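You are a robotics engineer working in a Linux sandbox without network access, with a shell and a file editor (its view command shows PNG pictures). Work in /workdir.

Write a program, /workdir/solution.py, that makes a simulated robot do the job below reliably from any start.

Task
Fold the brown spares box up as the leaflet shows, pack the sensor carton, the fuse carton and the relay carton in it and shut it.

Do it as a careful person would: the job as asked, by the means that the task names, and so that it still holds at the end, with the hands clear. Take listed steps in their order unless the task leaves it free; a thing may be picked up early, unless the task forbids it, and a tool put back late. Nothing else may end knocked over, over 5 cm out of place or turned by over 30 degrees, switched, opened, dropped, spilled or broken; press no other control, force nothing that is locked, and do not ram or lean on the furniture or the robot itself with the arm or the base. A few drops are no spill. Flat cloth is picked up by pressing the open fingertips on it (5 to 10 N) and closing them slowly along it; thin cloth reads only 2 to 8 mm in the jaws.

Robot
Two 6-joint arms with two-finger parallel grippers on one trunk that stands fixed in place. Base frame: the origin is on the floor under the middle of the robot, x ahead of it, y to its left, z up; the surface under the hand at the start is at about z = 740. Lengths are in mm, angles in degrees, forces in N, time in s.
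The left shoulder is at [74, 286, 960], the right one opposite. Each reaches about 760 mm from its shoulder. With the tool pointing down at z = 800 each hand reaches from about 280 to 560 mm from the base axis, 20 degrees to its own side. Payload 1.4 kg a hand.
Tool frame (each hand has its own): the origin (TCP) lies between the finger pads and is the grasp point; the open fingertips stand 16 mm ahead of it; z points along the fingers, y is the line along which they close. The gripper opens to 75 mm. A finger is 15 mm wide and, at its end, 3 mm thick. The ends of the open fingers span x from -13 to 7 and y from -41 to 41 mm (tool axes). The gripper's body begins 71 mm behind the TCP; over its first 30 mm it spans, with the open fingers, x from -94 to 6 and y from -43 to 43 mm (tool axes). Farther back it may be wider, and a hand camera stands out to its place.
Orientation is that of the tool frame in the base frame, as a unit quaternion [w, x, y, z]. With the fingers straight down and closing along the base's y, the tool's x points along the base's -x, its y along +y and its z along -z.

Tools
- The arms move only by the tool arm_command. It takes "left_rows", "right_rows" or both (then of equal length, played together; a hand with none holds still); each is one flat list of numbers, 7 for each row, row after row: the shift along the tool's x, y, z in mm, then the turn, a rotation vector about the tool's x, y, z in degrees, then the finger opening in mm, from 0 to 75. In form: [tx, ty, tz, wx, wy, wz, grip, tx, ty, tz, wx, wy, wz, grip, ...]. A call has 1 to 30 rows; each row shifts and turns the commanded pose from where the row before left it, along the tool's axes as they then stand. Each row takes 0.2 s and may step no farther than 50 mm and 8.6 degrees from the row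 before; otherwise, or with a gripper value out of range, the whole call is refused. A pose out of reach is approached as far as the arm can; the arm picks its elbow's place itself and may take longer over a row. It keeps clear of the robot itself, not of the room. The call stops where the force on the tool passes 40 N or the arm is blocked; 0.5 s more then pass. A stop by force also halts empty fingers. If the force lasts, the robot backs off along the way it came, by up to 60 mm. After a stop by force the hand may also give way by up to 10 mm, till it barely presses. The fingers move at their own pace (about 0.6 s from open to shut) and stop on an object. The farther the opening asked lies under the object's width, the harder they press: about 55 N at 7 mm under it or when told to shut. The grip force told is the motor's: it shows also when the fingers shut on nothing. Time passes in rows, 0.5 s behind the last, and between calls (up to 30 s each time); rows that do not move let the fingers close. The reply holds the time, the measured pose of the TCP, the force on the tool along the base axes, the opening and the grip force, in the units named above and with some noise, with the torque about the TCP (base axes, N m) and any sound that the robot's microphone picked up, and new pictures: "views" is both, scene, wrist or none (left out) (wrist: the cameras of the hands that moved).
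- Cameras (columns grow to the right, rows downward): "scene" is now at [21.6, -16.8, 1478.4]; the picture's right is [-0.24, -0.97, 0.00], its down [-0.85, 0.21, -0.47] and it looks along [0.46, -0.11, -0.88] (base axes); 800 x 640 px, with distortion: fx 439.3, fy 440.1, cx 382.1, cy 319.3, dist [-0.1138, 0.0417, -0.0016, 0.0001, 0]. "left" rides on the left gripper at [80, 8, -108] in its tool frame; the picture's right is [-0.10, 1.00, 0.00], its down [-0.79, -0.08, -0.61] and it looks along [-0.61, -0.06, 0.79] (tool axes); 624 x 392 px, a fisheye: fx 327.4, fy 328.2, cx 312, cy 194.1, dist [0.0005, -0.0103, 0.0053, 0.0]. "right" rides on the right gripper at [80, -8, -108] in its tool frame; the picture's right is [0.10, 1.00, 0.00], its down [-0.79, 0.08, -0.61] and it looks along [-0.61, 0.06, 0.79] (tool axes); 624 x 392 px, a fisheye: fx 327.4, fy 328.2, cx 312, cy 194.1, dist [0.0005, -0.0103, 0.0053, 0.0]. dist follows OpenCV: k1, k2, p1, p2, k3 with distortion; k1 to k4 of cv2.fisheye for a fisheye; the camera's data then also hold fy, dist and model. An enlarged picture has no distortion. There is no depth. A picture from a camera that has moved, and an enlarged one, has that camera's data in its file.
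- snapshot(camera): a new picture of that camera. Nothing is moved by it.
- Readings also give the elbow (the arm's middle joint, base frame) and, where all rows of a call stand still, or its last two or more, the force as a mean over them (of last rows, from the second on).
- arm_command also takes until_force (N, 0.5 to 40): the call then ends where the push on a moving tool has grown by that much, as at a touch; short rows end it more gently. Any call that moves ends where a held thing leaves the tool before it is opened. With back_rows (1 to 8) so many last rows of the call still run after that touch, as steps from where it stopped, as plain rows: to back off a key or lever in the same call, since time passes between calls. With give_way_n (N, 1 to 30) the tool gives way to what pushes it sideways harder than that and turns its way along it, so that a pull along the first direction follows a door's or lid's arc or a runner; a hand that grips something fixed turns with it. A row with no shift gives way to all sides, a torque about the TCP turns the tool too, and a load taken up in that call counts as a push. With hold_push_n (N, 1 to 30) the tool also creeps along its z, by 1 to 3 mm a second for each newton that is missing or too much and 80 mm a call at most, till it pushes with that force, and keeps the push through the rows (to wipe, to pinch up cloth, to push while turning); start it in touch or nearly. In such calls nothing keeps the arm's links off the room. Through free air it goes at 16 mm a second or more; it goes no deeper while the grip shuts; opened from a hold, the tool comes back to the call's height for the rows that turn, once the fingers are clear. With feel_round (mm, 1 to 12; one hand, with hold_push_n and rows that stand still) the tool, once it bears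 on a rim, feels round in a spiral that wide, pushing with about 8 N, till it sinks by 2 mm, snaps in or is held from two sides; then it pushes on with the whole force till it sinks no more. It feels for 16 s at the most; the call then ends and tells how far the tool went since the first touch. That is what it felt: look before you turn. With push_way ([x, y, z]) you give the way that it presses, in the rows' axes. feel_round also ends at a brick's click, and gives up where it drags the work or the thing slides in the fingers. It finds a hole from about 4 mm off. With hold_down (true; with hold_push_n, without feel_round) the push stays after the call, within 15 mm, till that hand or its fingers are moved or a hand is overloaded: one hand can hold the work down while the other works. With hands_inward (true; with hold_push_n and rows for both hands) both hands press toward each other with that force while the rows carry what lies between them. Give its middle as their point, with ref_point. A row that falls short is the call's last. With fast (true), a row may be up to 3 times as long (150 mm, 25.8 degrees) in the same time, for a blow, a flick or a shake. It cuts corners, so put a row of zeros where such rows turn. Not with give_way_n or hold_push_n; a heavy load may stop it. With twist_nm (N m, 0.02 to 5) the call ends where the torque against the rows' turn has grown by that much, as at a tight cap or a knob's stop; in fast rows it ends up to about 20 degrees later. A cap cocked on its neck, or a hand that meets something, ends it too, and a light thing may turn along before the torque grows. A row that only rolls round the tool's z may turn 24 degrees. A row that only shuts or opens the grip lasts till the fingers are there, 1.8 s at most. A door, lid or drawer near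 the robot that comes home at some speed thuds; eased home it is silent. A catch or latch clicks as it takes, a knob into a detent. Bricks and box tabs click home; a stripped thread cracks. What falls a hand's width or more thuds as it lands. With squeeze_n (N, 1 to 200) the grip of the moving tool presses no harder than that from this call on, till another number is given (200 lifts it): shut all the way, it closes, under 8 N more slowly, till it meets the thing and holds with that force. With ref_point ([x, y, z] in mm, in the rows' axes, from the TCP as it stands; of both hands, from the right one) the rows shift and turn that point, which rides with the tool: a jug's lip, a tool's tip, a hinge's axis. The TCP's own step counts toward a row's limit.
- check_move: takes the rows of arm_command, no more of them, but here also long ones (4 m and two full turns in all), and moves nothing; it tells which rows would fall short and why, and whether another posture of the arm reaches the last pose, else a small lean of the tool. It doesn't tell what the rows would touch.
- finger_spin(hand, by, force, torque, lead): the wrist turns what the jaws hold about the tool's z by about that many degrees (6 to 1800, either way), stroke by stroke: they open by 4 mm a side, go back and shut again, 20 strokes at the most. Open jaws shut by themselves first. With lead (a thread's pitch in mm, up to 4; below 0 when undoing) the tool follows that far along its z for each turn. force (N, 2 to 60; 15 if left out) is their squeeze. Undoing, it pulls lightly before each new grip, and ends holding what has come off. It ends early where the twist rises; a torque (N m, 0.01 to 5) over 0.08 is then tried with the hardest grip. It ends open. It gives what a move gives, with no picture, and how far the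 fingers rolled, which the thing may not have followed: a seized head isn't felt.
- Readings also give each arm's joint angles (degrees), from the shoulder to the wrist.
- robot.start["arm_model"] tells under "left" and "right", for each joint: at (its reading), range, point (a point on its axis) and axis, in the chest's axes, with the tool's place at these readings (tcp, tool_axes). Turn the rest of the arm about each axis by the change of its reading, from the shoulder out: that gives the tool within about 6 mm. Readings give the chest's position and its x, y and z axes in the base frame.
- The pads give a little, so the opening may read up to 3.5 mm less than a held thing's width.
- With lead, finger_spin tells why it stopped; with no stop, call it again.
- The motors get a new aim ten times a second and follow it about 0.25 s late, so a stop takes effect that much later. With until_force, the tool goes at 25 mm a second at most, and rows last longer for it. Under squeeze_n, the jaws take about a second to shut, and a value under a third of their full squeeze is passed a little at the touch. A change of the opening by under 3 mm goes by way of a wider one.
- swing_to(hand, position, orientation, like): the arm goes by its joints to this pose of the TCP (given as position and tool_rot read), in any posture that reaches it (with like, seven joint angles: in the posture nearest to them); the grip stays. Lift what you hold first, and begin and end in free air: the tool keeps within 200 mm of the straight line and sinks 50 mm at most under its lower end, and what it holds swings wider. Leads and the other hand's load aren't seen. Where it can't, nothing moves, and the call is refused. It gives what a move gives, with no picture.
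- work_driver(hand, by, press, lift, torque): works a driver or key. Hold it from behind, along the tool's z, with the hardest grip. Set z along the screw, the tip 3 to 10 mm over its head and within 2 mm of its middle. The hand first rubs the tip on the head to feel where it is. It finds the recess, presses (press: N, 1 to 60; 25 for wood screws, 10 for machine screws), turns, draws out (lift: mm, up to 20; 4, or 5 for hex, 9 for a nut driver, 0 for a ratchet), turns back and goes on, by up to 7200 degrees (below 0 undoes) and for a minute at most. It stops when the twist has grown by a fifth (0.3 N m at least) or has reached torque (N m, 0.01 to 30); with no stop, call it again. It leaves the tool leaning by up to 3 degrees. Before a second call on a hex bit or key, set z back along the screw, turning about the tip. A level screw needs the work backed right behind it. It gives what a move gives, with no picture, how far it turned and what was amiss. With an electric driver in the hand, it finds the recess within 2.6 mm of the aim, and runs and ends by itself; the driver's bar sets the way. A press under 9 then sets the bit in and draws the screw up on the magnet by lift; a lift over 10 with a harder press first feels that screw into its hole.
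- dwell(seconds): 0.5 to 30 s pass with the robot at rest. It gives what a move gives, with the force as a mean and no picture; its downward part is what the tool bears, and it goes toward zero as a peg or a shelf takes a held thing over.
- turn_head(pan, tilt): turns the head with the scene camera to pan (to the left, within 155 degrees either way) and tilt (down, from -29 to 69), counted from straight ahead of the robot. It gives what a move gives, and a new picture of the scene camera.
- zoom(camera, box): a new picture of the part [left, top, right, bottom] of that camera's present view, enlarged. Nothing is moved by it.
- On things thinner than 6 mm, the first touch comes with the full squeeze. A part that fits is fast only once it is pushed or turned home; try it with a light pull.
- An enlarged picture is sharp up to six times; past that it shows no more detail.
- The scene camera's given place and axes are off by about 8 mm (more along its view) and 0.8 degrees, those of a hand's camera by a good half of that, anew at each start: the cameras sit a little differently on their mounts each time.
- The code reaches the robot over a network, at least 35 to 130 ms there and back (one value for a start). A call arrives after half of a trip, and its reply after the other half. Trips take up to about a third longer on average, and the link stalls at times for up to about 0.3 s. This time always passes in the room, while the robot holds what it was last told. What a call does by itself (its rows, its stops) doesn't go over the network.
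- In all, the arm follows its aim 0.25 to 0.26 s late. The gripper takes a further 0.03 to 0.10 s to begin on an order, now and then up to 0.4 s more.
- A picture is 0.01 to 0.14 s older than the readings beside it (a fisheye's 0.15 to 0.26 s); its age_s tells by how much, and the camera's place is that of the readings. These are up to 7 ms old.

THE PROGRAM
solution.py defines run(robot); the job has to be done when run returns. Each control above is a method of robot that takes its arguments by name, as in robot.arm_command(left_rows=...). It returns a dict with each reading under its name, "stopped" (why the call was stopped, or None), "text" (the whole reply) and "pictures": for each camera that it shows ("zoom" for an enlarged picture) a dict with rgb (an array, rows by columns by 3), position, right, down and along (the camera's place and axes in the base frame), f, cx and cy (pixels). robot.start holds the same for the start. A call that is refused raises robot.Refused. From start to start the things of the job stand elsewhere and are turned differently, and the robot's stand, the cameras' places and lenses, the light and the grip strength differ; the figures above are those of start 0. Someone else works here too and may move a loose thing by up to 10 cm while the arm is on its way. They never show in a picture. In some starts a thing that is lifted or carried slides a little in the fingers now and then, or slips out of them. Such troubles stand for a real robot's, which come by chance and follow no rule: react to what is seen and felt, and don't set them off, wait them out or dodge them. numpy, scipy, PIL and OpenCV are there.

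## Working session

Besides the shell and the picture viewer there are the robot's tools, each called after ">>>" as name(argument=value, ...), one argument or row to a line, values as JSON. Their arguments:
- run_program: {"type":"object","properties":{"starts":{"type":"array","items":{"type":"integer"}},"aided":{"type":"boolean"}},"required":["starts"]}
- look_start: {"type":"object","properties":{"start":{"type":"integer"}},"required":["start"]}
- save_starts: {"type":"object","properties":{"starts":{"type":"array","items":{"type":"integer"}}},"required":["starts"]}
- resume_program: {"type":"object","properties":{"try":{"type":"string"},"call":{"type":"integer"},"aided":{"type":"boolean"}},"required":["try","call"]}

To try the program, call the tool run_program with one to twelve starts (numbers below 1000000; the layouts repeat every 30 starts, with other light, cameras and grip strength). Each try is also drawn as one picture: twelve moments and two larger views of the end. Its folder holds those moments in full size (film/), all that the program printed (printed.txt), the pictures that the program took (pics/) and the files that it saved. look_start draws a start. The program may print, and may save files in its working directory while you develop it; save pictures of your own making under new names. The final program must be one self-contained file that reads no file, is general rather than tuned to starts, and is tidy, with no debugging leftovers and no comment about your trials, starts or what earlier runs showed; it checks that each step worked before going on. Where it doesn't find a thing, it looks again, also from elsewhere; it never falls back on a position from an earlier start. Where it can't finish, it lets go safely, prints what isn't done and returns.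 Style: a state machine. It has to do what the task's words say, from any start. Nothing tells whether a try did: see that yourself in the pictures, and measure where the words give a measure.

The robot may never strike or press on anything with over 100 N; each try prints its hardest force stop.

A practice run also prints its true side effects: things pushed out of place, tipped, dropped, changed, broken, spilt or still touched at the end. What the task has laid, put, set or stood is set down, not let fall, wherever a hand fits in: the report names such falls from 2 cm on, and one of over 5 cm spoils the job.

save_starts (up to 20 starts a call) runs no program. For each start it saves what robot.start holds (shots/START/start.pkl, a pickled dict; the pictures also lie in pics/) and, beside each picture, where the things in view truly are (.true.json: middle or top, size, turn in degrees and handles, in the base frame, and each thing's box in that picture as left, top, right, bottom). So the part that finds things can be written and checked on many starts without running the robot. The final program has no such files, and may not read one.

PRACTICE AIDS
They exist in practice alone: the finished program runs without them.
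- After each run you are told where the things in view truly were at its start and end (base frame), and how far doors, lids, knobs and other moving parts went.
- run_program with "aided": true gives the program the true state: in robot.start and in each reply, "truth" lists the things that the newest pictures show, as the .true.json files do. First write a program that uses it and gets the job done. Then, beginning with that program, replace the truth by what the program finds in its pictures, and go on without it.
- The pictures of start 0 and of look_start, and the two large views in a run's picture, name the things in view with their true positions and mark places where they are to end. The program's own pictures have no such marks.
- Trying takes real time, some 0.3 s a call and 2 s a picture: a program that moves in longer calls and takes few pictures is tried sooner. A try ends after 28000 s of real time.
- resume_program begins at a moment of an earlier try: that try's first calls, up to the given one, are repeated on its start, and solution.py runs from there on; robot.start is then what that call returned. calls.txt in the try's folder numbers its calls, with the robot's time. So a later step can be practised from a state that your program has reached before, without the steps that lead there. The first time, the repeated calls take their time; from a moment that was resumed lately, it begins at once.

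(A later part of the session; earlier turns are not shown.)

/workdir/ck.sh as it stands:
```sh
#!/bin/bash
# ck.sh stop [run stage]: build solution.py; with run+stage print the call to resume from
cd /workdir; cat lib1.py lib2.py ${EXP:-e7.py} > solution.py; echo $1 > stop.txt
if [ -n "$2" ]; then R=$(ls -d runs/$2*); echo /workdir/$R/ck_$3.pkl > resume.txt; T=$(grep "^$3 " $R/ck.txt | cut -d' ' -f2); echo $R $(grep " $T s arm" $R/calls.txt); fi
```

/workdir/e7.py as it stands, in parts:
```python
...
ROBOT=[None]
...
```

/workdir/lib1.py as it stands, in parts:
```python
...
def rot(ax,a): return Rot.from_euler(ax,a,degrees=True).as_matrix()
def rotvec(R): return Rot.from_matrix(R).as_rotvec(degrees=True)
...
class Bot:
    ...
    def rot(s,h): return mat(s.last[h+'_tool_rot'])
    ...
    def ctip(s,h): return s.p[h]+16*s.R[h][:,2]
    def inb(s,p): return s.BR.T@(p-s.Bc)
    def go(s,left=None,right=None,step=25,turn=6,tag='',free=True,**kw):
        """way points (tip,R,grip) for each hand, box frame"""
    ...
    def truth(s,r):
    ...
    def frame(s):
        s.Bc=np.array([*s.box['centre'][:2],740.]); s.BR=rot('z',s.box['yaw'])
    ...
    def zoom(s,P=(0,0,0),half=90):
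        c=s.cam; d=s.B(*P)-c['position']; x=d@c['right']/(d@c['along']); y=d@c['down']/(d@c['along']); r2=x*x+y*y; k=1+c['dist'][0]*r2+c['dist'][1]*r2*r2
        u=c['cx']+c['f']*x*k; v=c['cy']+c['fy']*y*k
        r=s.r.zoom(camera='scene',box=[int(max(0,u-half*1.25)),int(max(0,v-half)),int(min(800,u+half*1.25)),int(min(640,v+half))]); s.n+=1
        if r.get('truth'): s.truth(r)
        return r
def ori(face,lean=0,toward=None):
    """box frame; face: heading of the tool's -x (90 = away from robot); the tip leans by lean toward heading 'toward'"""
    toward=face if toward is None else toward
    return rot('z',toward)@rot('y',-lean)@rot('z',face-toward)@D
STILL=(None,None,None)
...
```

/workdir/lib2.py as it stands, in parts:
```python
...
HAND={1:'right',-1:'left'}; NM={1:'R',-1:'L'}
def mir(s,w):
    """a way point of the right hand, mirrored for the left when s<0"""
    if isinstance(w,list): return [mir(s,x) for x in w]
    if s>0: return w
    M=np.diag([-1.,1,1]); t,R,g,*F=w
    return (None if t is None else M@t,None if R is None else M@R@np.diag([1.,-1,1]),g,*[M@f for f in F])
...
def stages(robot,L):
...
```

```bash
cd /workdir && cat e9.py; ls runs | tail -30; ls runs/067_start9 runs/067_start9/pics | head -100; cat summ.py mont.py; cat shots/9/pics/000_scene.true.json | head -80; cat shots/9/pics/000_left.json
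```

```text
exec(open('/workdir/e7.py').read())
def run(robot):
    ROBOT[0]=robot; b=Bot(robot); b.Bc,b.BR=np.array([400,0,740.]),rot('z',-90); out=[]
    home=([260,0,170],ori(90,15,180),75)
    go(b,1,home,mir(-1,home),tag=None); r=robot.turn_head(pan=0,tilt=61); b.cam=r['pictures']['scene']; out.append(dict(r))
    drag(b); L=([175,60,130],ori(90,20,180),75)
    def shot(a,o):
        up=lambda w:(np.array(w[0])*[1,1,0]+[0,0,90],w[1],w[2])
        go(b,1,[up(a),a,STILL],mir(-1,[up(o),o,STILL]),tag=None,views='wrist'); out.append(dict(b.last))
        go(b,1,up(a),mir(-1,up(o)),tag=None)
    shot(L,L); out.append(dict(b.zoom((0,60,0),140)))
    for w in [([150,35,25],ori(90,6,180),0),([152,10,40],ori(90,50,180),0),([110,10,40],ori(90,33,180),0),([135,90,40],ori(85,14,135),0),([135,-90,40],ori(225,4,135),0),([150,150,40],ori(90,52,180),0)]: shot(w,w)
    for w in [([100,140,40],rot('x',24)@ori(90,-15,180),0),([35,-90,60],rot('y',18)@ori(180,2,90),0),([0,0,40],ori(90,28,180),0)]: shot(w,home); shot(home,w)
    pickle.dump(out,open('cal.pkl','wb'))
041_start39
041_start9
042_start9
043_start9
044_start9
045_start9
046_start9
047_start9
048_start9
049_start9
050_start9
051_start9
052_start9
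053_start9
054_start9
055_start9
056_start9
057_start9
058_start9
059_start9
060_start9
061_start9
062_start9
063_start9
064_start9
065_start9
066_start9
067_start24
067_start26
067_start9
runs/067_start9:
calls.txt
film
film.png
pics
printed.txt
solution.py

runs/067_start9/pics:
000_left.json
000_left.png
000_right.json
000_right.png
000_scene.json
000_scene.png
002_scene.json
002_scene.png
003_left.json
003_left.png
003_right.json
003_right.png
003_scene.json
003_scene.png
012_left.json
012_left.png
012_right.json
012_right.png
012_scene.json
012_scene.png
020_left.json
020_left.png
020_right.json
020_right.png
020_scene.json
020_scene.png
021_left.json
021_left.png
021_right.json
021_right.png
023_zoom.json
023_zoom.png
024_left.json
024_left.png
024_right.json
024_right.png
027_left.json
027_left.png
027_right.json
027_right.png
030_left.json
030_left.png
030_right.json
030_right.png
032_left.json
032_left.png
032_right.json
032_right.png
035_left.json
035_left.png
035_right.json
035_right.png
038_left.json
038_left.png
038_right.json
038_right.png
041_left.json
041_left.png
041_right.json
041_right.png
044_left.json
044_left.png
044_right.json
044_right.png
047_left.json
047_left.png
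047_right.json
047_right.png
050_left.json
050_left.png
050_right.json
050_right.png
053_left.json
053_left.png
053_right.json
053_right.png
056_left.json
056_left.png
056_right.json
056_right.png
import json,pickle,numpy as np
for s in range(30):
    th={}
    for c in ['scene','left','right']:
        for t in json.load(open(f'shots/{s}/pics/000_{c}.true.json'))['things']: th[t['name']]=t
    d=pickle.load(open(f'shots/{s}/start.pkl','rb'))
    b=th['brown spares box']
    print(s,'box',b['centre'],b['size'],b['yaw'],th.get('brown spares box inside',{}).get('size'),'|',*[(n[:4],th[n]['centre'][:2],th[n]['size'],th[n]['yaw']) for n in th if 'brown' not in n])
    print('    ',d['left_position'],d['right_position'],d['head pan, tilt'],d['chest position'])
names=set()
for s in range(30):
    for c in ['scene','left','right']:
        for t in json.load(open(f'shots/{s}/pics/000_{c}.true.json'))['things']: names.add(t['name'])
print(names)
import sys,glob
from PIL import Image,ImageDraw
# mont.py out cols width files...
out,cols,w=sys.argv[1],int(sys.argv[2]),int(sys.argv[3]); fs=sys.argv[4:]
ims=[Image.open(f).convert('RGB') for f in fs]; ims=[i.resize((w,int(i.height*w/i.width)),Image.LANCZOS) for i in ims]
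rows=[ims[i:i+cols] for i in range(0,len(ims),cols)]; H=[max(i.height for i in r) for r in rows]
M=Image.new('RGB',(w*cols,sum(H))); d=ImageDraw.Draw(M)
for k,i in enumerate(ims):
    x,y=w*(k%cols),sum(H[:k//cols]); M.paste(i,(x,y)); d.text((x+3,y+3),fs[k].replace('runs/','').replace('/pics','')[:-4],fill=(255,255,0))
M.save('pics/'+out+'.png')
{"time_s": 0.0, "things": [{"name": "brown spares box", "centre": [382.0, -9.0, 741.0], "size": [203.0, 143.0, 3.0], "yaw": -100.0, "tilt": 0, "foot_top_z": [740.0, 743.0], "box": [344, 296, 450, 374]}, {"name": "sensor carton", "centre": [440.0, 360.0, 752.0], "size": [45.0, 85.0, 24.0], "yaw": -113.0, "tilt": 0, "foot_top_z": [740.0, 764.0], "box": [219, 278, 259, 318]}, {"name": "brown spares box inside", "top": [383.0, -9.0, 743.0], "size": [176.0, 106.0], "yaw": -100.0}, {"name": "fuse carton", "centre": [457.0, -315.0, 750.0], "size": [40.0, 70.0, 20.0], "yaw": -175.0, "tilt": 0, "foot_top_z": [740.0, 760.0], "box": [518, 299, 546, 319]}, {"name": "relay carton", "centre": [311.0, -227.0, 753.0], "size": [42.0, 60.0, 26.0], "yaw": 16.0, "tilt": 0, "foot_top_z": [740.0, 766.0], "box": [484, 353, 521, 382]}, {"name": "brown spares box left front ear", "centre": [312.0, 126.0, 741.0], "handles": [[294.0, 121.0, 741.0]], "moves": "turns", "axis": [0.17, 0.98, 0.0], "pivot": [336.0, 123.0, 741.0], "now": 0.0, "shut_open": [90.0, 0.0], "box": [325, 347, 343, 371]}, {"name": "brown spares box front wall", "centre": [292.0, 7.0, 741.0], "moves": "turns", "axis": [0.17, 0.98, 0.0], "pivot": [311.0, 4.0, 741.0], "now": -0.0, "shut_open": [90.0, 0.0], "box": [338, 352, 439, 392]}, {"name": "brown spares box left side", "centre": [403.0, 110.0, 741.0], "moves": "turns", "axis": [0.98, -0.17, 0.0], "pivot": [399.0, 91.0, 741.0], "now":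 0.0, "shut_open": [90.0, 0.0], "box": [328, 293, 362, 350]}, {"name": "brown spares box wall top", "centre": [270.0, 11.0, 741.0], "moves": "turns", "axis": [0.17, 0.98, 0.0], "pivot": [274.0, 10.0, 741.0], "now": -0.0, "shut_open": [90.0, 0.0], "box": [339, 368, 434, 394]}, {"name": "brown spares box inner wall", "centre": [249.0, 15.0, 741.0], "handles": [[238.0, 17.0, 741.0]], "moves": "turns", "axis": [0.17, 0.98, 0.0], "pivot": [267.0, 12.0, 741.0], "now": -0.0, "shut_open": [90.0, 0.0], "box": [336, 371, 434, 411]}, {"name": "brown spares box left back ear", "centre": [491.0, 94.0, 741.0], "handles": [[505.0, 84.0, 741.0]], "moves": "turns", "axis": [-0.17, -0.98, 0.0], "pivot": [470.0, 99.0, 741.0], "now": 0.0, "shut_open": [90.0, 0.0], "box": [347, 281, 366, 296]}, {"name": "brown spares box back wall", "centre": [471.0, -24.0, 741.0], "moves": "turns", "axis": [-0.17, -0.98, 0.0], "pivot": [452.0, -21.0, 741.0], "now": -0.0, "shut_open": [90.0, 0.0], "box": [362, 282, 453, 314]}, {"name": "brown spares box right front ear", "centre": [271.0, -111.0, 741.0], "handles": [[254.0, -104.0, 741.0]], "moves": "turns", "axis": [0.17, 0.98, 0.0], "pivot": [294.0, -116.0, 741.0], "now": 0.0, "shut_open": [90.0, 0.0], "box": [436, 372, 456, 397]}, {"name": "brown spares box right side", "centre": [361.0, -127.0, 741.0], "moves": "turns", "axis": [-0.98, 0.17, 0.0], "pivot": [364.0, -109.0, 741.0], "now": 0.0, "shut_open": [90.0, 0.0], "box": [439, 316, 466, 376]}, {"name": "brown spares box right back ear", "centre": [449.0, -143.0, 741.0], "handles": [[466.0, -141.0, 741.0]], "moves": "turns", "axis": [-0.17, -0.98, 0.0], "pivot": [428.0, -140.0, 741.0], "now": 0.0, "shut_open": [90.0, 0.0], "box": [451, 298, 467, 318]}, {"name": "brown spares box left lid wing", "centre":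 [577.0, 70.0, 741.0], "handles": [[586.0, 76.0, 741.0]], "moves": "turns", "axis": [0.98, -0.17, 0.0], "pivot": [572.0, 56.0, 741.0], "now": 0.0, "shut_open": [90.0, 0.0], "box": [368, 260, 374, 280]}]}{"position": [243.4, 86.4, 1059.7], "right": [0.1087, 0.9939, -0.0146], "down": [0.7872, -0.0771, 0.6117], "along": [0.6069, -0.0779, -0.7909], "f": 327.4, "cx": 312.0, "cy": 194.1, "fy": 328.2, "dist": [0.0005, -0.0103, 0.0053, 0.0], "model": "fisheye", "age_s": 0.203}
```

View /workdir/start0/pics/000_scene.png

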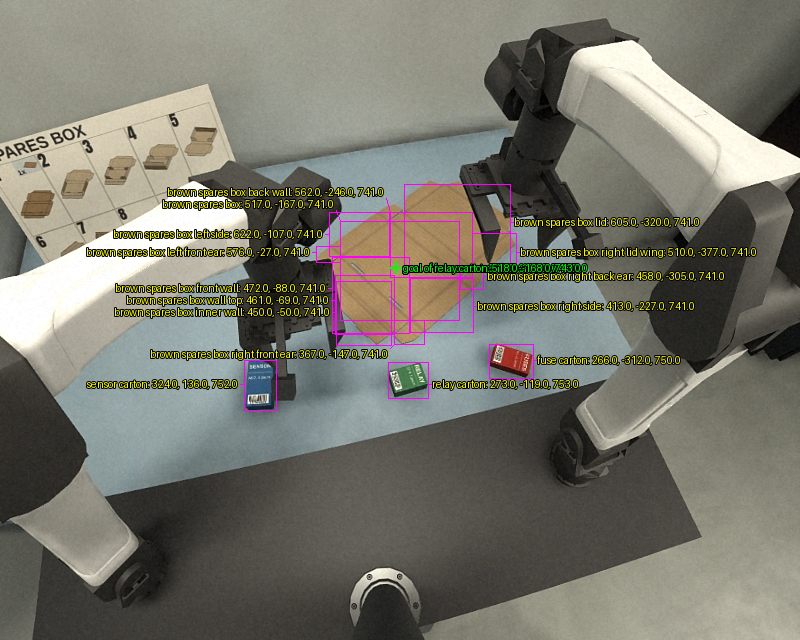

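```bash
cd /workdir && R=runs/067_start9/pics; python3 mont.py a 3 624 $R/021_left.png $R/021_right.png $R/023_zoom.png $R/024_left.png $R/024_right.png $R/020_scene.png $R/027_left.png $R/027_right.png $R/030_left.png; cat $R/023_zoom.json; cat runs/067_start9/calls.txt | head -30; python3 summ.py | cut -c1-260
```

```text
{"position": [24.6, -0.1, 1479.3], "right": [-0.0005, -1.0, 0.0], "down": [-0.8743, 0.0004, -0.4854], "along": [0.4854, -0.0002, -0.8743], "f": 822.3, "cx": 397.9, "cy": 340.8, "age_s": 0.035}1 2.4 s arm_command
2 3.6 s turn_head
3 4.4 s arm_command
4 8.1 s arm_command
5 9.6 s arm_command
6 10.7 s arm_command
7 11.7 s arm_command
8 12.7 s arm_command
9 15.1 s arm_command
10 15.9 s arm_command
11 18.4 s arm_command
12 19.4 s arm_command
13 20.5 s arm_command
14 21.5 s arm_command
15 22.6 s arm_command
16 24.8 s arm_command
17 25.6 s arm_command
18 27.4 s arm_command
19 28.5 s arm_command
20 28.6 s zoom
21 30.6 s arm_command
22 31.8 s arm_command
23 34.6 s arm_command
24 35.7 s arm_command
25 37.5 s arm_command
26 38.6 s arm_command
27 40.8 s arm_command
28 41.9 s arm_command
29 47.9 s arm_command
30 49.0 s arm_command
0 box [517.0, -167.0, 741.0] [203.0, 143.0, 3.0] -150.0 [176.0, 106.0] | ('sens', [324.0, 136.0], [45.0, 85.0, 24.0], -100.0) ('fuse', [266.0, -312.0], [40.0, 70.0, 20.0], 147.0) ('rela', [273.0, -119.0], [42.0, 60.0, 26.0], -177.0)
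     [271.0, 37.9, 953.1] [325.9, -270.3, 1017.8] [-14.0, 61.7] [0.3, 0.1, 960.2]
1 box [480.0, 37.0, 741.0] [203.0, 143.0, 3.0] -160.0 [176.0, 106.0] | ('sens', [236.0, 205.0], [45.0, 85.0, 24.0], 82.0) ('fuse', [241.0, -112.0], [40.0, 70.0, 20.0], -40.0) ('rela', [406.0, -276.0], [42.0, 60.0, 26.0], 171.0)
     [309.7, 130.4, 951.4] [300.3, -143.2, 999.5] [5.7, 63.2] [-0.1, -0.3, 960.0]
2 box [403.0, -2.0, 741.0] [203.0, 143.0, 3.0] 2.0 [176.0, 106.0] | ('sens', [341.0, 378.0], [45.0, 85.0, 24.0], -14.0) ('fuse', [317.0, -222.0], [40.0, 70.0, 20.0], 34.0) ('rela', [570.0, -187.0], [42.0, 60.0, 26.0], -65.0)
     [348.6, 183.9, 952.0] [309.9, -116.7, 952.3] [9.2, 62.0] [0.0, -0.0, 960.1]
3 box [367.0, 5.0, 741.0] [203.0, 143.0, 3.0] -126.0 [176.0, 106.0] | ('sens', [398.0, 265.0], [45.0, 85.0, 24.0], -33.0) ('fuse', [215.0, -248.0], [40.0, 70.0, 20.0], 79.0) ('rela', [275.0, -179.0], [42.0, 60.0, 26.0], 83.0)
     [254.2, 100.8, 1016.3] [296.9, -152.4, 999.4] [-6.1, 61.3] [0.2, 0.2, 960.3]
4 box [411.0, -106.0, 741.0] [203.0, 143.0, 3.0] -68.0 [176.0, 106.0] | ('sens', [547.0, 278.0], [45.0, 85.0, 24.0], -57.0) ('fuse', [379.0, -341.0], [40.0, 70.0, 20.0], 105.0) ('rela', [487.0, -400.0], [42.0, 60.0, 26.0], 125.0)
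     [269.9, 42.1, 953.1] [294.7, -261.7, 950.7] [-5.6, 61.5] [-0.0, -0.1, 959.8]
5 box [416.0, -90.0, 741.0] [203.0, 143.0, 3.0] -98.0 [176.0, 106.0] | ('sens', [332.0, 180.0], [45.0, 85.0, 24.0], -178.0) ('fuse', [456.0, -465.0], [40.0, 70.0, 20.0], -34.0) ('rela', [484.0, -305.0], [42.0, 60.0, 26.0], 138.0)
     [273.0, 9.2, 953.8] [283.5, -318.9, 950.4] [-9.6, 61.6] [-0.0, 0.3, 960.0]
6 box [388.0, 169.0, 741.0] [203.0, 143.0, 3.0] -123.0 [176.0, 106.0] | ('sens', [499.0, 467.0], [45.0, 85.0, 24.0], -175.0) ('fuse', [275.0, -61.0], [40.0, 70.0, 20.0], 16.0) ('rela', [418.0, -193.0], [42.0, 60.0, 26.0], 19.0)
     [327.1, 268.4, 1022.7] [268.9, -28.5, 980.5] [17.5, 62.6] [-0.1, 0.2, 960.1]
7 box [454.0, -24.0, 741.0] [203.0, 143.0, 3.0] -105.0 [176.0, 106.0] | ('sens', [556.0, 353.0], [45.0, 85.0, 24.0], 93.0) ('fuse', [316.0, -247.0], [40.0, 70.0, 20.0], -93.0) ('rela', [499.0, -289.0], [42.0, 60.0, 26.0], -19.0)
     [323.2, 91.2, 952.1] [352.9, -235.4, 952.0] [1.0, 61.4] [-0.0, -0.0, 959.8]
8 box [470.0, -125.0, 741.0] [203.0, 143.0, 3.0] -124.0 [176.0, 106.0] | ('sens', [250.0, 122.0], [45.0, 85.0, 24.0], -170.0) ('fuse', [269.0, -208.0], [40.0, 70.0, 20.0], 63.0) ('rela', [415.0, -357.0], [42.0, 60.0, 26.0], 130.0)
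     [269.3, 46.7, 976.7] [279.7, -278.6, 1019.7] [-6.7, 61.3] [-0.1, -0.2, 960.1]
9 box [382.0, -9.0, 741.0] [203.0, 143.0, 3.0] -100.0 [176.0, 106.0] | ('sens', [440.0, 360.0], [45.0, 85.0, 24.0], -113.0) ('fuse', [457.0, -315.0], [40.0, 70.0, 20.0], -175.0) ('rela', [311.0, -227.0], [42.0, 60.0, 26.0], 16.0)
     [323.3, 75.9, 951.7] [284.2, -174.0, 1021.3] [4.4, 63.7] [-0.1, 0.1, 960.0]
10 box [468.0, -1.0, 741.0] [203.0, 143.0, 3.0] 99.0 [176.0, 106.0] | ('sens', [363.0, 292.0], [45.0, 85.0, 24.0], -50.0) ('fuse', [691.0, -123.0], [40.0, 70.0, 20.0], 164.0) ('rela', [591.0, -241.0], [42.0, 60.0, 26.0], 159.0)
     [311.9, 123.1, 990.7] [307.2, -130.2, 952.2] [2.1, 57.0] [0.1, 0.2, 960.0]
11 box [390.0, 86.0, 741.0] [203.0, 143.0, 3.0] -112.0 [176.0, 106.0] | ('sens', [274.0, 386.0], [45.0, 85.0, 24.0], 165.0) ('fuse', [317.0, -132.0], [40.0, 70.0, 20.0], -161.0) ('rela', [444.0, -100.0], [42.0, 60.0, 26.0], -93.0)
     [320.8, 233.3, 998.2] [259.2, -77.3, 1013.2] [17.7, 64.3] [0.1, 0.0, 960.0]
12 box [470.0, 123.0, 741.0] [203.0, 143.0, 3.0] -108.0 [176.0, 106.0] | ('sens', [376.0, 368.0], [45.0, 85.0, 24.0], -40.0) ('fuse', [466.0, -108.0], [40.0, 70.0, 20.0], 29.0) ('rela', [610.0, -134.0], [42.0, 60.0, 26.0], -172.0)
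     [350.7, 182.6, 951.8] [287.0, -425.7, 950.1] [22.2, 68.2] [-0.0, 0.1, 960.2]
13 box [342.0, 37.0, 741.0] [203.0, 143.0, 3.0] -112.0 [176.0, 106.0] | ('sens', [415.0, 300.0], [45.0, 85.0, 24.0], -85.0) ('fuse', [324.0, -243.0], [40.0, 70.0, 20.0], 96.0) ('rela', [446.0, -262.0], [42.0, 60.0, 26.0], -41.0)
     [300.5, 148.6, 1000.0] [286.6, -169.0, 1000.7] [-2.3, 64.7] [-0.1, -0.2, 959.8]
14 box [446.0, -124.0, 741.0] [203.0, 143.0, 3.0] -121.0 [176.0, 106.0] | ('sens', [210.0, 111.0], [45.0, 85.0, 24.0], 157.0) ('fuse', [212.0, -181.0], [40.0, 70.0, 20.0], -153.0) ('rela', [322.0, -339.0], [42.0, 60.0, 26.0], -50.0)
     [272.1, 29.9, 953.1] [260.0, -295.9, 1014.0] [-18.8, 62.9] [0.1, 0.0, 960.0]
15 box [402.0, -108.0, 741.0] [203.0, 143.0, 3.0] -97.0 [176.0, 106.0] | ('sens', [477.0, 306.0], [45.0, 85.0, 24.0], 137.0) ('fuse', [332.0, -350.0], [40.0, 70.0, 20.0], 82.0) ('rela', [401.0, -439.0], [42.0, 60.0, 26.0], 15.0)
     [270.7, 37.7, 999.3] [298.7, -257.1, 1025.9] [-5.2, 61.7] [-0.2, 0.0, 960.1]
16 box [475.0, 15.0, 741.0] [203.0, 143.0, 3.0] -121.0 [176.0, 106.0] | ('sens', [606.0, 254.0], [45.0, 85.0, 24.0], 37.0) ('fuse', [461.0, -290.0], [40.0, 70.0, 20.0], 14.0) ('rela', [567.0, -298.0], [42.0, 60.0, 26.0], -83.0)
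     [316.5, 108.7, 952.2] [303.5, -548.0, 953.4] [1.1, 58.9] [-0.1, 0.1, 959.9]
17 box [494.0, 83.0, 741.0] [203.0, 143.0, 3.0] -149.0 [176.0, 106.0] | ('sens', [460.0, 322.0], [45.0, 85.0, 24.0], -95.0) ('fuse', [363.0, -401.0], [40.0, 70.0, 20.0], 89.0) ('rela', [370.0, -315.0], [42.0, 60.0, 26.0], -111.0)
     [318.3, 107.8, 952.1] [353.0, -172.9, 952.0] [-2.0, 59.1] [-0.0, 0.1, 960.1]
18 box [342.0, 58.0, 741.0] [203.0, 143.0, 3.0] -103.0 [176.0, 106.0] | ('sens', [393.0, 324.0], [45.0, 85.0, 24.0], -164.0) ('fuse', [347.0, -202.0], [40.0, 70.0, 20.0], 0.0) ('rela', [465.0, -166.0], [42.0, 60.0, 26.0], -155.0)
     [307.0, 126.3, 977.6] [264.9, -71.7, 979.0] [2.3, 64.4] [-0.1, 0.0, 960.0]
19 box [454.0, 45.0, 741.0] [203.0, 143.0, 3.0] -31.0 [176.0, 106.0] | ('sens', [431.0, 356.0], [45.0, 85.0, 24.0], 45.0) ('fuse', [653.0, -144.0], [40.0, 70.0, 20.0], -12.0) ('rela', [626.0, -285.0], [42.0, 60.0, 26.0], 134.0)
     [313.8, 113.4, 987.8] [329.6, -517.0, 953.1] [2.7, 59.1] [-0.1, -0.1, 959.9]
20 box [345.0, -8.0, 741.0] [203.0, 143.0, 3.0] -107.0 [176.0, 106.0] | ('sens', [334.0, 229.0], [45.0, 85.0, 24.0], 56.0) ('fuse', [482.0, -248.0], [40.0, 70.0, 20.0], 1.0) ('rela', [254.0, -273.0], [42.0, 60.0, 26.0], -5.0)
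     [264.5, 61.3, 1000.2] [351.1, -177.3, 951.4] [-11.2, 64.2] [0.1, -0.0, 960.1]
21 box [500.0, -33.0, 741.0] [203.0, 143.0, 3.0] 94.0 [176.0, 106.0] | ('sens', [404.0, 172.0], [45.0, 85.0, 24.0], -83.0) ('fuse', [357.0, -262.0], [40.0, 70.0, 20.0], 71.0) ('rela', [618.0, -259.0], [42.0, 60.0, 26.0], 4.0)
     [258.4, 86.5, 996.5] [313.2, -238.3, 951.4] [-8.9, 57.6] [0.2, -0.1, 959.8]
22 box [422.0, 72.0, 741.0] [203.0, 143.0, 3.0] -108.0 [176.0, 106.0] | ('sens', [483.0, 393.0], [45.0, 85.0, 24.0], 16.0) ('fuse', [307.0, -204.0], [40.0, 70.0, 20.0], -4.0) ('rela', [405.0, -175.0], [42.0, 60.0, 26.0], 81.0)
     [338.0, 205.8, 951.8] [308.7, -123.1, 952.0] [11.7, 62.4] [0.2, -0.1, 960.1]
23 box [462.0, -41.0, 741.0] [203.0, 143.0, 3.0] -90.0 [176.0, 106.0] | ('sens', [438.0, 192.0], [45.0, 85.0, 24.0], -120.0) ('fuse', [521.0, -279.0], [40.0, 70.0, 20.0], 178.0) ('rela', [432.0, -390.0], [42.0, 60.0, 26.0], 48.0)
     [269.3, 48.5, 951.2] [221.0, -508.3, 972.9] [3.5, 68.0] [-0.0, 0.0, 960.0]
24 box [450.0, 46.0, 741.0] [203.0, 143.0, 3.0] -85.0 [176.0, 106.0] | ('sens', [472.0, 306.0], [45.0, 85.0, 24.0], -164.0) ('fuse', [414.0, -258.0], [40.0, 70.0, 20.0], -25.0) ('rela', [582.0, -165.0], [42.0, 60.0, 26.0], -21.0)
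     [313.2, 111.6, 952.8] [298.5, -145.0, 1007.3] [6.7, 59.9] [-0.1, -0.3, 960.1]
25 box [368.0, 140.0, 741.0] [203.0, 143.0, 3.0] -128.0 [176.0, 106.0] | ('sens', [451.0, 339.0], [45.0, 85.0, 24.0], -100.0) ('fuse', [378.0, -231.0], [40.0, 70.0, 20.0], 107.0) ('rela', [494.0, -189.0], [42.0, 60.0, 26.0], 19.0)
     [342.4, 194.5, 951.4] [282.7, -433.6, 971.8] [-5.1, 65.4] [-0.0, -0.0, 960.1]
26 box [447.0, 65.0, 741.0] [203.0, 143.0, 3.0] -90.0 [176.0, 106.0] | ('sens', [587.0, 365.0], [45.0, 85.0, 24.0], -167.0) ('fuse', [517.0, -192.0], [40.0, 70.0, 20.0], 70.0) ('rela', [412.0, -191.0], [42.0, 60.0, 26.0], -111.0)
     [344.5, 194.7, 973.8] [272.6, -449.1, 1006.3] [17.8, 65.0] [-0.0, 0.1, 960.0]
27 box [336.0, 51.0, 741.0] [203.0, 143.0, 3.0] -76.0 [176.0, 106.0] | ('sens', [435.0, 256.0], [45.0, 85.0, 24.0], -15.0) ('fuse', [317.0, -216.0], [40.0, 70.0, 20.0], 12.0) ('rela', [465.0, -239.0], [42.0, 60.0, 26.0], -84.0)
     [382.2, 198.0, 952.5] [302.8, -136.4, 1013.8] [8.0, 60.0] [-0.1, 0.1, 960.1]
28 box [374.0, 166.0, 741.0] [203.0, 143.0, 3.0] -99.0 [176.0, 106.0] | ('sens', [493.0, 371.0], [45.0, 85.0, 24.0], 65.0) ('fuse', [532.0, -59.0], [40.0, 70.0, 20.0], -78.0) ('rela', [409.0, -263.0], [42.0, 60.0, 26.0], -54.0)
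     [336.2, 259.8, 1009.9] [266.2, -56.6, 1005.2] [8.2, 60.8] [0.0, 0.1, 960.0]
29 box [464.0, -144.0, 741.0] [203.0, 143.0, 3.0] 94.0 [176.0, 106.0] | ('sens', [406.0, 298.0], [45.0, 85.0, 24.0], -38.0) ('fuse', [568.0, -375.0], [40.0, 70.0, 20.0], -152.0) ('rela', [366.0, -336.0], [42.0, 60.0, 26.0], -66.0)
     [271.4, 34.6, 981.5] [313.0, -239.0, 951.5] [-0.9, 61.3] [0.0, 0.2, 960.0]
{'brown spares box inner wall', 'brown spares box', 'relay carton', 'brown spares box right front ear', 'brown spares box back wall', 'brown spares box lid flap', 'brown spares box inside', 'brown spares box front wall', 'brown spares box right back ear', 'sen
```

View /workdir/pics/a.png

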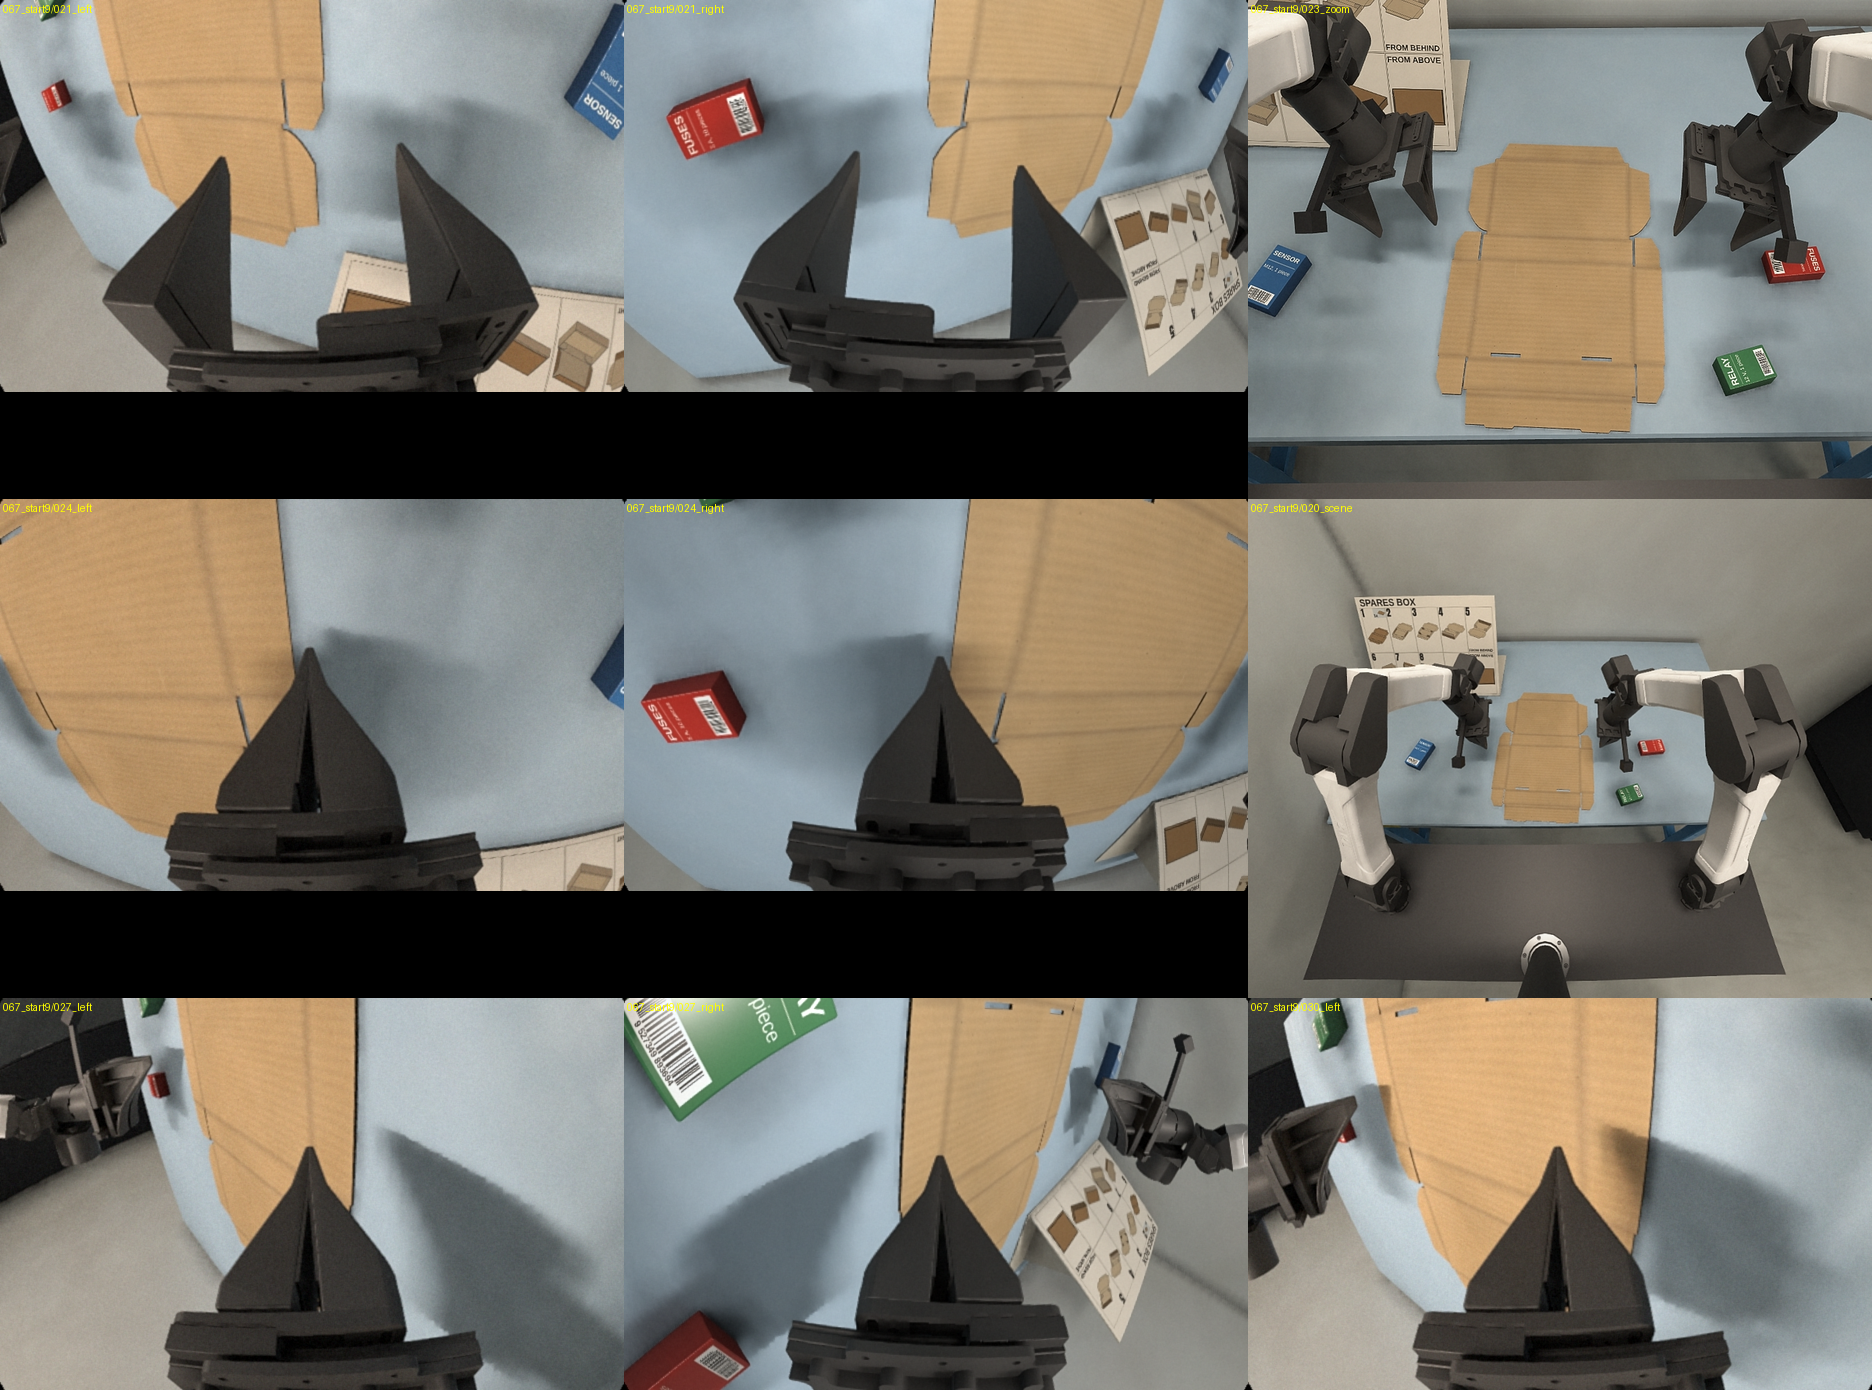

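```bash
cd /workdir && cat > e10.py <<'EOF'
exec(open('/workdir/e7.py').read())
def look(b,tag='look'):
    Bc,BR=b.Bc,b.BR
    if 'keep' in b.__dict__: b.Bc=b.keep[0]
    side=abs(rotvec(rot('z',90)@(b.keep[1] if 'keep' in b.__dict__ else BR))[2])>60; b.BR=rot('z',-90)
    w={}
    for s in (1,-1):
        t=b.inb(b.ctip(HAND[s])); x=200+(130 if side and s>0 else 0); z=max(t[2],110)
        w[HAND[s]]=[([t[0],t[1],max(t[2],70)],None,None),mir(s,([x,60,z],ori(90,25,180),None)),STILL]
    b.go(**w,tag=None,views='wrist'); b.truth(b.last); T=b.last['truth']; b.frame(); r=b.zoom((0,50,0),122); b.frame()
    open('truth.jsonl','a').write(json.dumps(dict(t=b.last['t'],truth=T+r['truth']))+'\n')
def start(b):
    r=b.r.turn_head(pan=0,tilt=61); b.cam=r['pictures']['scene']
def run(robot): ROBOT[0]=robot; stages(robot,[start,drag,crease1,crease2,side_r,side_l,ears_r,ears_l,crease_f,square,roll,seat,again,crease_b,wing_r,wing_l,turn,flap,lift,shove,shut,guide])
EOF
EXP=e10.py ./ck.sh none
```

```text
(no output)
```

>>> run_program(
  starts=[39],
  aided=true,
)

```text
start 39: the program ran to its end; ended at 383 s after 144 calls; force stops 0; side effects: spares box lid is still touched; spares box right dust is still touched; picture: runs/068_start39/film.png
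truly, at the start (base frame, mm): brown spares box middle [382.0, -9.0, 741.0], turned -100.0 degrees; sensor carton middle [440.0, 360.0, 752.0], turned -113.0 degrees; brown spares box inside top [383.0, -9.0, 743.0], turned -100.0 degrees; fuse carton middle [457.0, -315.0, 750.0], turned -175.0 degrees; relay carton middle [311.0, -227.0, 753.0], turned 16.0 degrees; brown spares box right side middle [361.0, -127.0, 741.0], turned to 0.0 degrees (shut 90.0, open 0.0); brown spares box right back ear middle [449.0, -143.0, 741.0], turned to 0.0 degrees (shut 90.0, open 0.0); brown spares box right front ear middle [271.0, -111.0, 741.0], turned to 0.0 degrees (shut 90.0, open 0.0); brown spares box inner wall middle [249.0, 15.0, 741.0], turned to -0.0 degrees (shut 90.0, open 0.0); brown spares box wall top middle [270.0, 11.0, 741.0], turned to -0.0 degrees (shut 90.0, open 0.0); brown spares box front wall middle [292.0, 7.0, 741.0], turned to -0.0 degrees (shut 90.0, open 0.0); brown spares box left front ear middle [312.0, 126.0, 741.0], turned to 0.0 degrees (shut 90.0, open 0.0); brown spares box back wall middle [471.0, -24.0, 741.0], turned to -0.0 degrees (shut 90.0, open 0.0); brown spares box right lid wing middle [538.0, -149.0, 741.0], turned to 0.0 degrees (shut 90.0, open 0.0); brown spares box left side middle [403.0, 110.0, 741.0], turned to 0.0 degrees (shut 90.0, open 0.0); brown spares box lid middle [555.0, -39.0, 741.0], turned to 0.0 degrees (shut 90.0, open 0.0)
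truly, at the end (base frame, mm): brown spares box middle [362.0, 0.0, 760.0], turned -91.0 degrees; sensor carton middle [440.0, 360.0, 752.0], turned -113.0 degrees; brown spares box inside top [364.0, 0.0, 761.0], turned -91.0 degrees; fuse carton middle [457.0, -315.0, 750.0], turned -175.0 degrees; relay carton middle [311.0, -227.0, 753.0], turned 16.0 degrees; brown spares box lid middle [536.0, -4.0, 743.0], turned to -0.0 degrees (shut 90.0, open 0.0); brown spares box right lid wing middle [536.0, -113.0, 751.0], turned to 26.1 degrees (shut 90.0, open 0.0); brown spares box lid flap middle [617.0, -5.0, 743.0], turned to 0.1 degrees (shut 90.0, open 0.0); brown spares box back wall middle [450.0, -2.0, 743.0], turned to 13.5 degrees (shut 90.0, open 0.0); brown spares box left lid wing middle [541.0, 107.0, 742.0], turned to 1.5 degrees (shut 90.0, open 0.0); brown spares box right back ear middle [431.0, -81.0, 763.0], turned to 87.8 degrees (shut 90.0, open 0.0); brown spares box left back ear middle [432.0, 78.0, 761.0], turned to 95.6 degrees (shut 90.0, open 0.0); brown spares box right side middle [364.0, -101.0, 780.0], turned to 90.6 degrees (shut 90.0, open 0.0); brown spares box left side middle [368.0, 101.0, 777.0], turned to 92.0 degrees (shut 90.0, open 0.0); brown spares box inner wall middle [303.0, 2.0, 794.0], turned to 89.9 degrees (shut 90.0, open 0.0); brown spares box wall top middle [304.0, 2.0, 813.0], turned to 89.0 degrees (shut 90.0, open 0.0)
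truly, parts that move: brown spares box right side turns from 90 (shut) to 0 (open) degrees: 0 at the start, -0.1 to 159.7 on the way, 90.6 at the end; brown spares box right back ear turns from 90 (shut) to 0 (open) degrees: 0 at the start, -76 to 154.8 on the way, 87.8 at the end; brown spares box right front ear turns from 90 (shut) to 0 (open) degrees: 0 at the start, -76 to 146 on the way, 89.5 at the end; brown spares box inner wall turns from 90 (shut) to 0 (open) degrees: -0 at the start, -0 to 109.4 on the way, 89.9 at the end; brown spares box wall top turns from 90 (shut) to 0 (open) degrees: -0 at the start, -0 to 97.9 on the way, 89 at the end; brown spares box front wall turns from 90 (shut) to 0 (open) degrees: -0 at the start, -0.1 to 91.3 on the way, 89.2 at the end; brown spares box left front ear turns from 90 (shut) to 0 (open) degrees: 0 at the start, -72 to 136.2 on the way, 89.5 at the end; brown spares box back wall turns from 90 (shut) to 0 (open) degrees: -0 at the start, -0.6 to 37.3 on the way, 13.5 at the end
 6.4 -1.3 -4.6] F [-4.1  5.5 -5.2] g 2.2
       FW=58 LFE=81 LS=80 RFE=86 RS=89 box [363, 3, 803] -97 tilt 59
       FW=24 LFE=74 LS=73 RFE=79 box [411, 12, 742] -93 tilt 0
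       box [411, 12, 742] -93 tilt 0
== square
       FW=21 LS=87 box [410, 13, 742] -93 tilt 0
       box [410, 13, 742] -93 tilt 0
== roll
104 up     t279.8 r tip [ 32.5 -74.3  72. ] err [-2.5 -1.3  7. ] F [ 3.3 -6.9  2.3] g 0.0
       FW=81 IW=6 LFE=88 LS=81 RFE=88 RS=85 WT=7 box [410, 13, 741] -93 tilt 0
105 90     t284.3 r tip [ 32.4 -58.2  40.3] err [-2.4  4.7 -2.9] F [-0.4  0.9  9.9] g 47.8
       FW=91 IW=18 LFE=102 LS=85 RFE=101 WT=72 box [411, 13, 741] -93 tilt 0
106 120    t286.1 r tip [ 35.1 -70.5  14.7] err [  0.3  -0.5 -12.5] F [-0.9  3.6  7.2] g 47.9
       FW=88 IW=45 LFE=89 LS=90 RFE=89 RS=90 WT=98 box [411, 13, 741] -93 tilt 0
107 150    t288.4 r tip [ 38.  -62.9   1.6] err [  3.2   4.1 -12.9] F [1.3 0.1 6.6] g 26.2
       IW=58 box [409, 13, 741] -93 tilt 0
108 shut   t290.8 r tip [ 37.5 -67.5   3.8] err [  2.5   0.5 -10.2] F [-4.2  4.2  0.7] g 9.2
       FW=90 IW=109 WT=71 box [409, 12, 741] -94 tilt 0
       IW=104 WT=75 box [358, -4, 742] -93 tilt 0
       box [358, -4, 742] -93 tilt 0
== seat
   ! heard: click, click
114 seat   t306.9 r tip [  1.5 -69.5  38.9] err [ 1.5 -0.5 -2.1] F [ 2.5 -0.4 25.3] g 0.0
       IW=90 WT=89 box [358, -4, 742] -93 tilt 0
       box [357, -4, 742] -93 tilt 0
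== again
120 top    t323.6 r tip [87.2 52.7 27.6] err [-1.1  5.8  1.9] F [-4.3  5.7 -1.2] g 0.0
       LBE=80 LS=92 RBE=155 box [357, -4, 741] -93 tilt 0
       RBE=88 box [357, -4, 742] -93 tilt 0
       box [357, -4, 742] -93 tilt 0
126 top    t342.1 l tip [-83.1  54.   26.3] err [5.2 7.1 0.5] F [ 3.5  5.3 -1.6] g 0.0
       LBE=172 box [357, -4, 741] -93 tilt 0
       LBE=96 box [357, -4, 741] -93 tilt 0
       box [357, -4, 741] -93 tilt 0
== crease_b
132 grip   t357.9 l tip [-12.3  83.1  -0.5] err [ 2.7 -7.9 -3.5] F [-5.6 -1.8 27.7] g 0.0
132 grip   t357.9 r tip [104.9  -2.7  18.1] err [ 3.4 -2.7  0.1] F [-0.1  1.8  2.4] g 2.0
       box [361, -5, 741] -94 tilt 0
133 tilt   t362.2 r tip [105.2  24.3  65.5] err [ 3.7 -1.   7. ] F [ 3.9 -7.8  5.9] g 2.0
       BW=37 box [375, -6, 785] -94 tilt 37
       BW=14 box [362, 0, 741] -92 tilt 0
       box [362, 0, 741] -92 tilt 0
== wing_r
   ! stopped in row 11 (left hand): the arm was blocked; the commanded pose is now the measured one
141 stop   t383.1 l tip [ 12.7 173.7   6.2] err [0. 0. 0.] F [-0.2 -1.   3.6] g 0.0
FAILED stop
```

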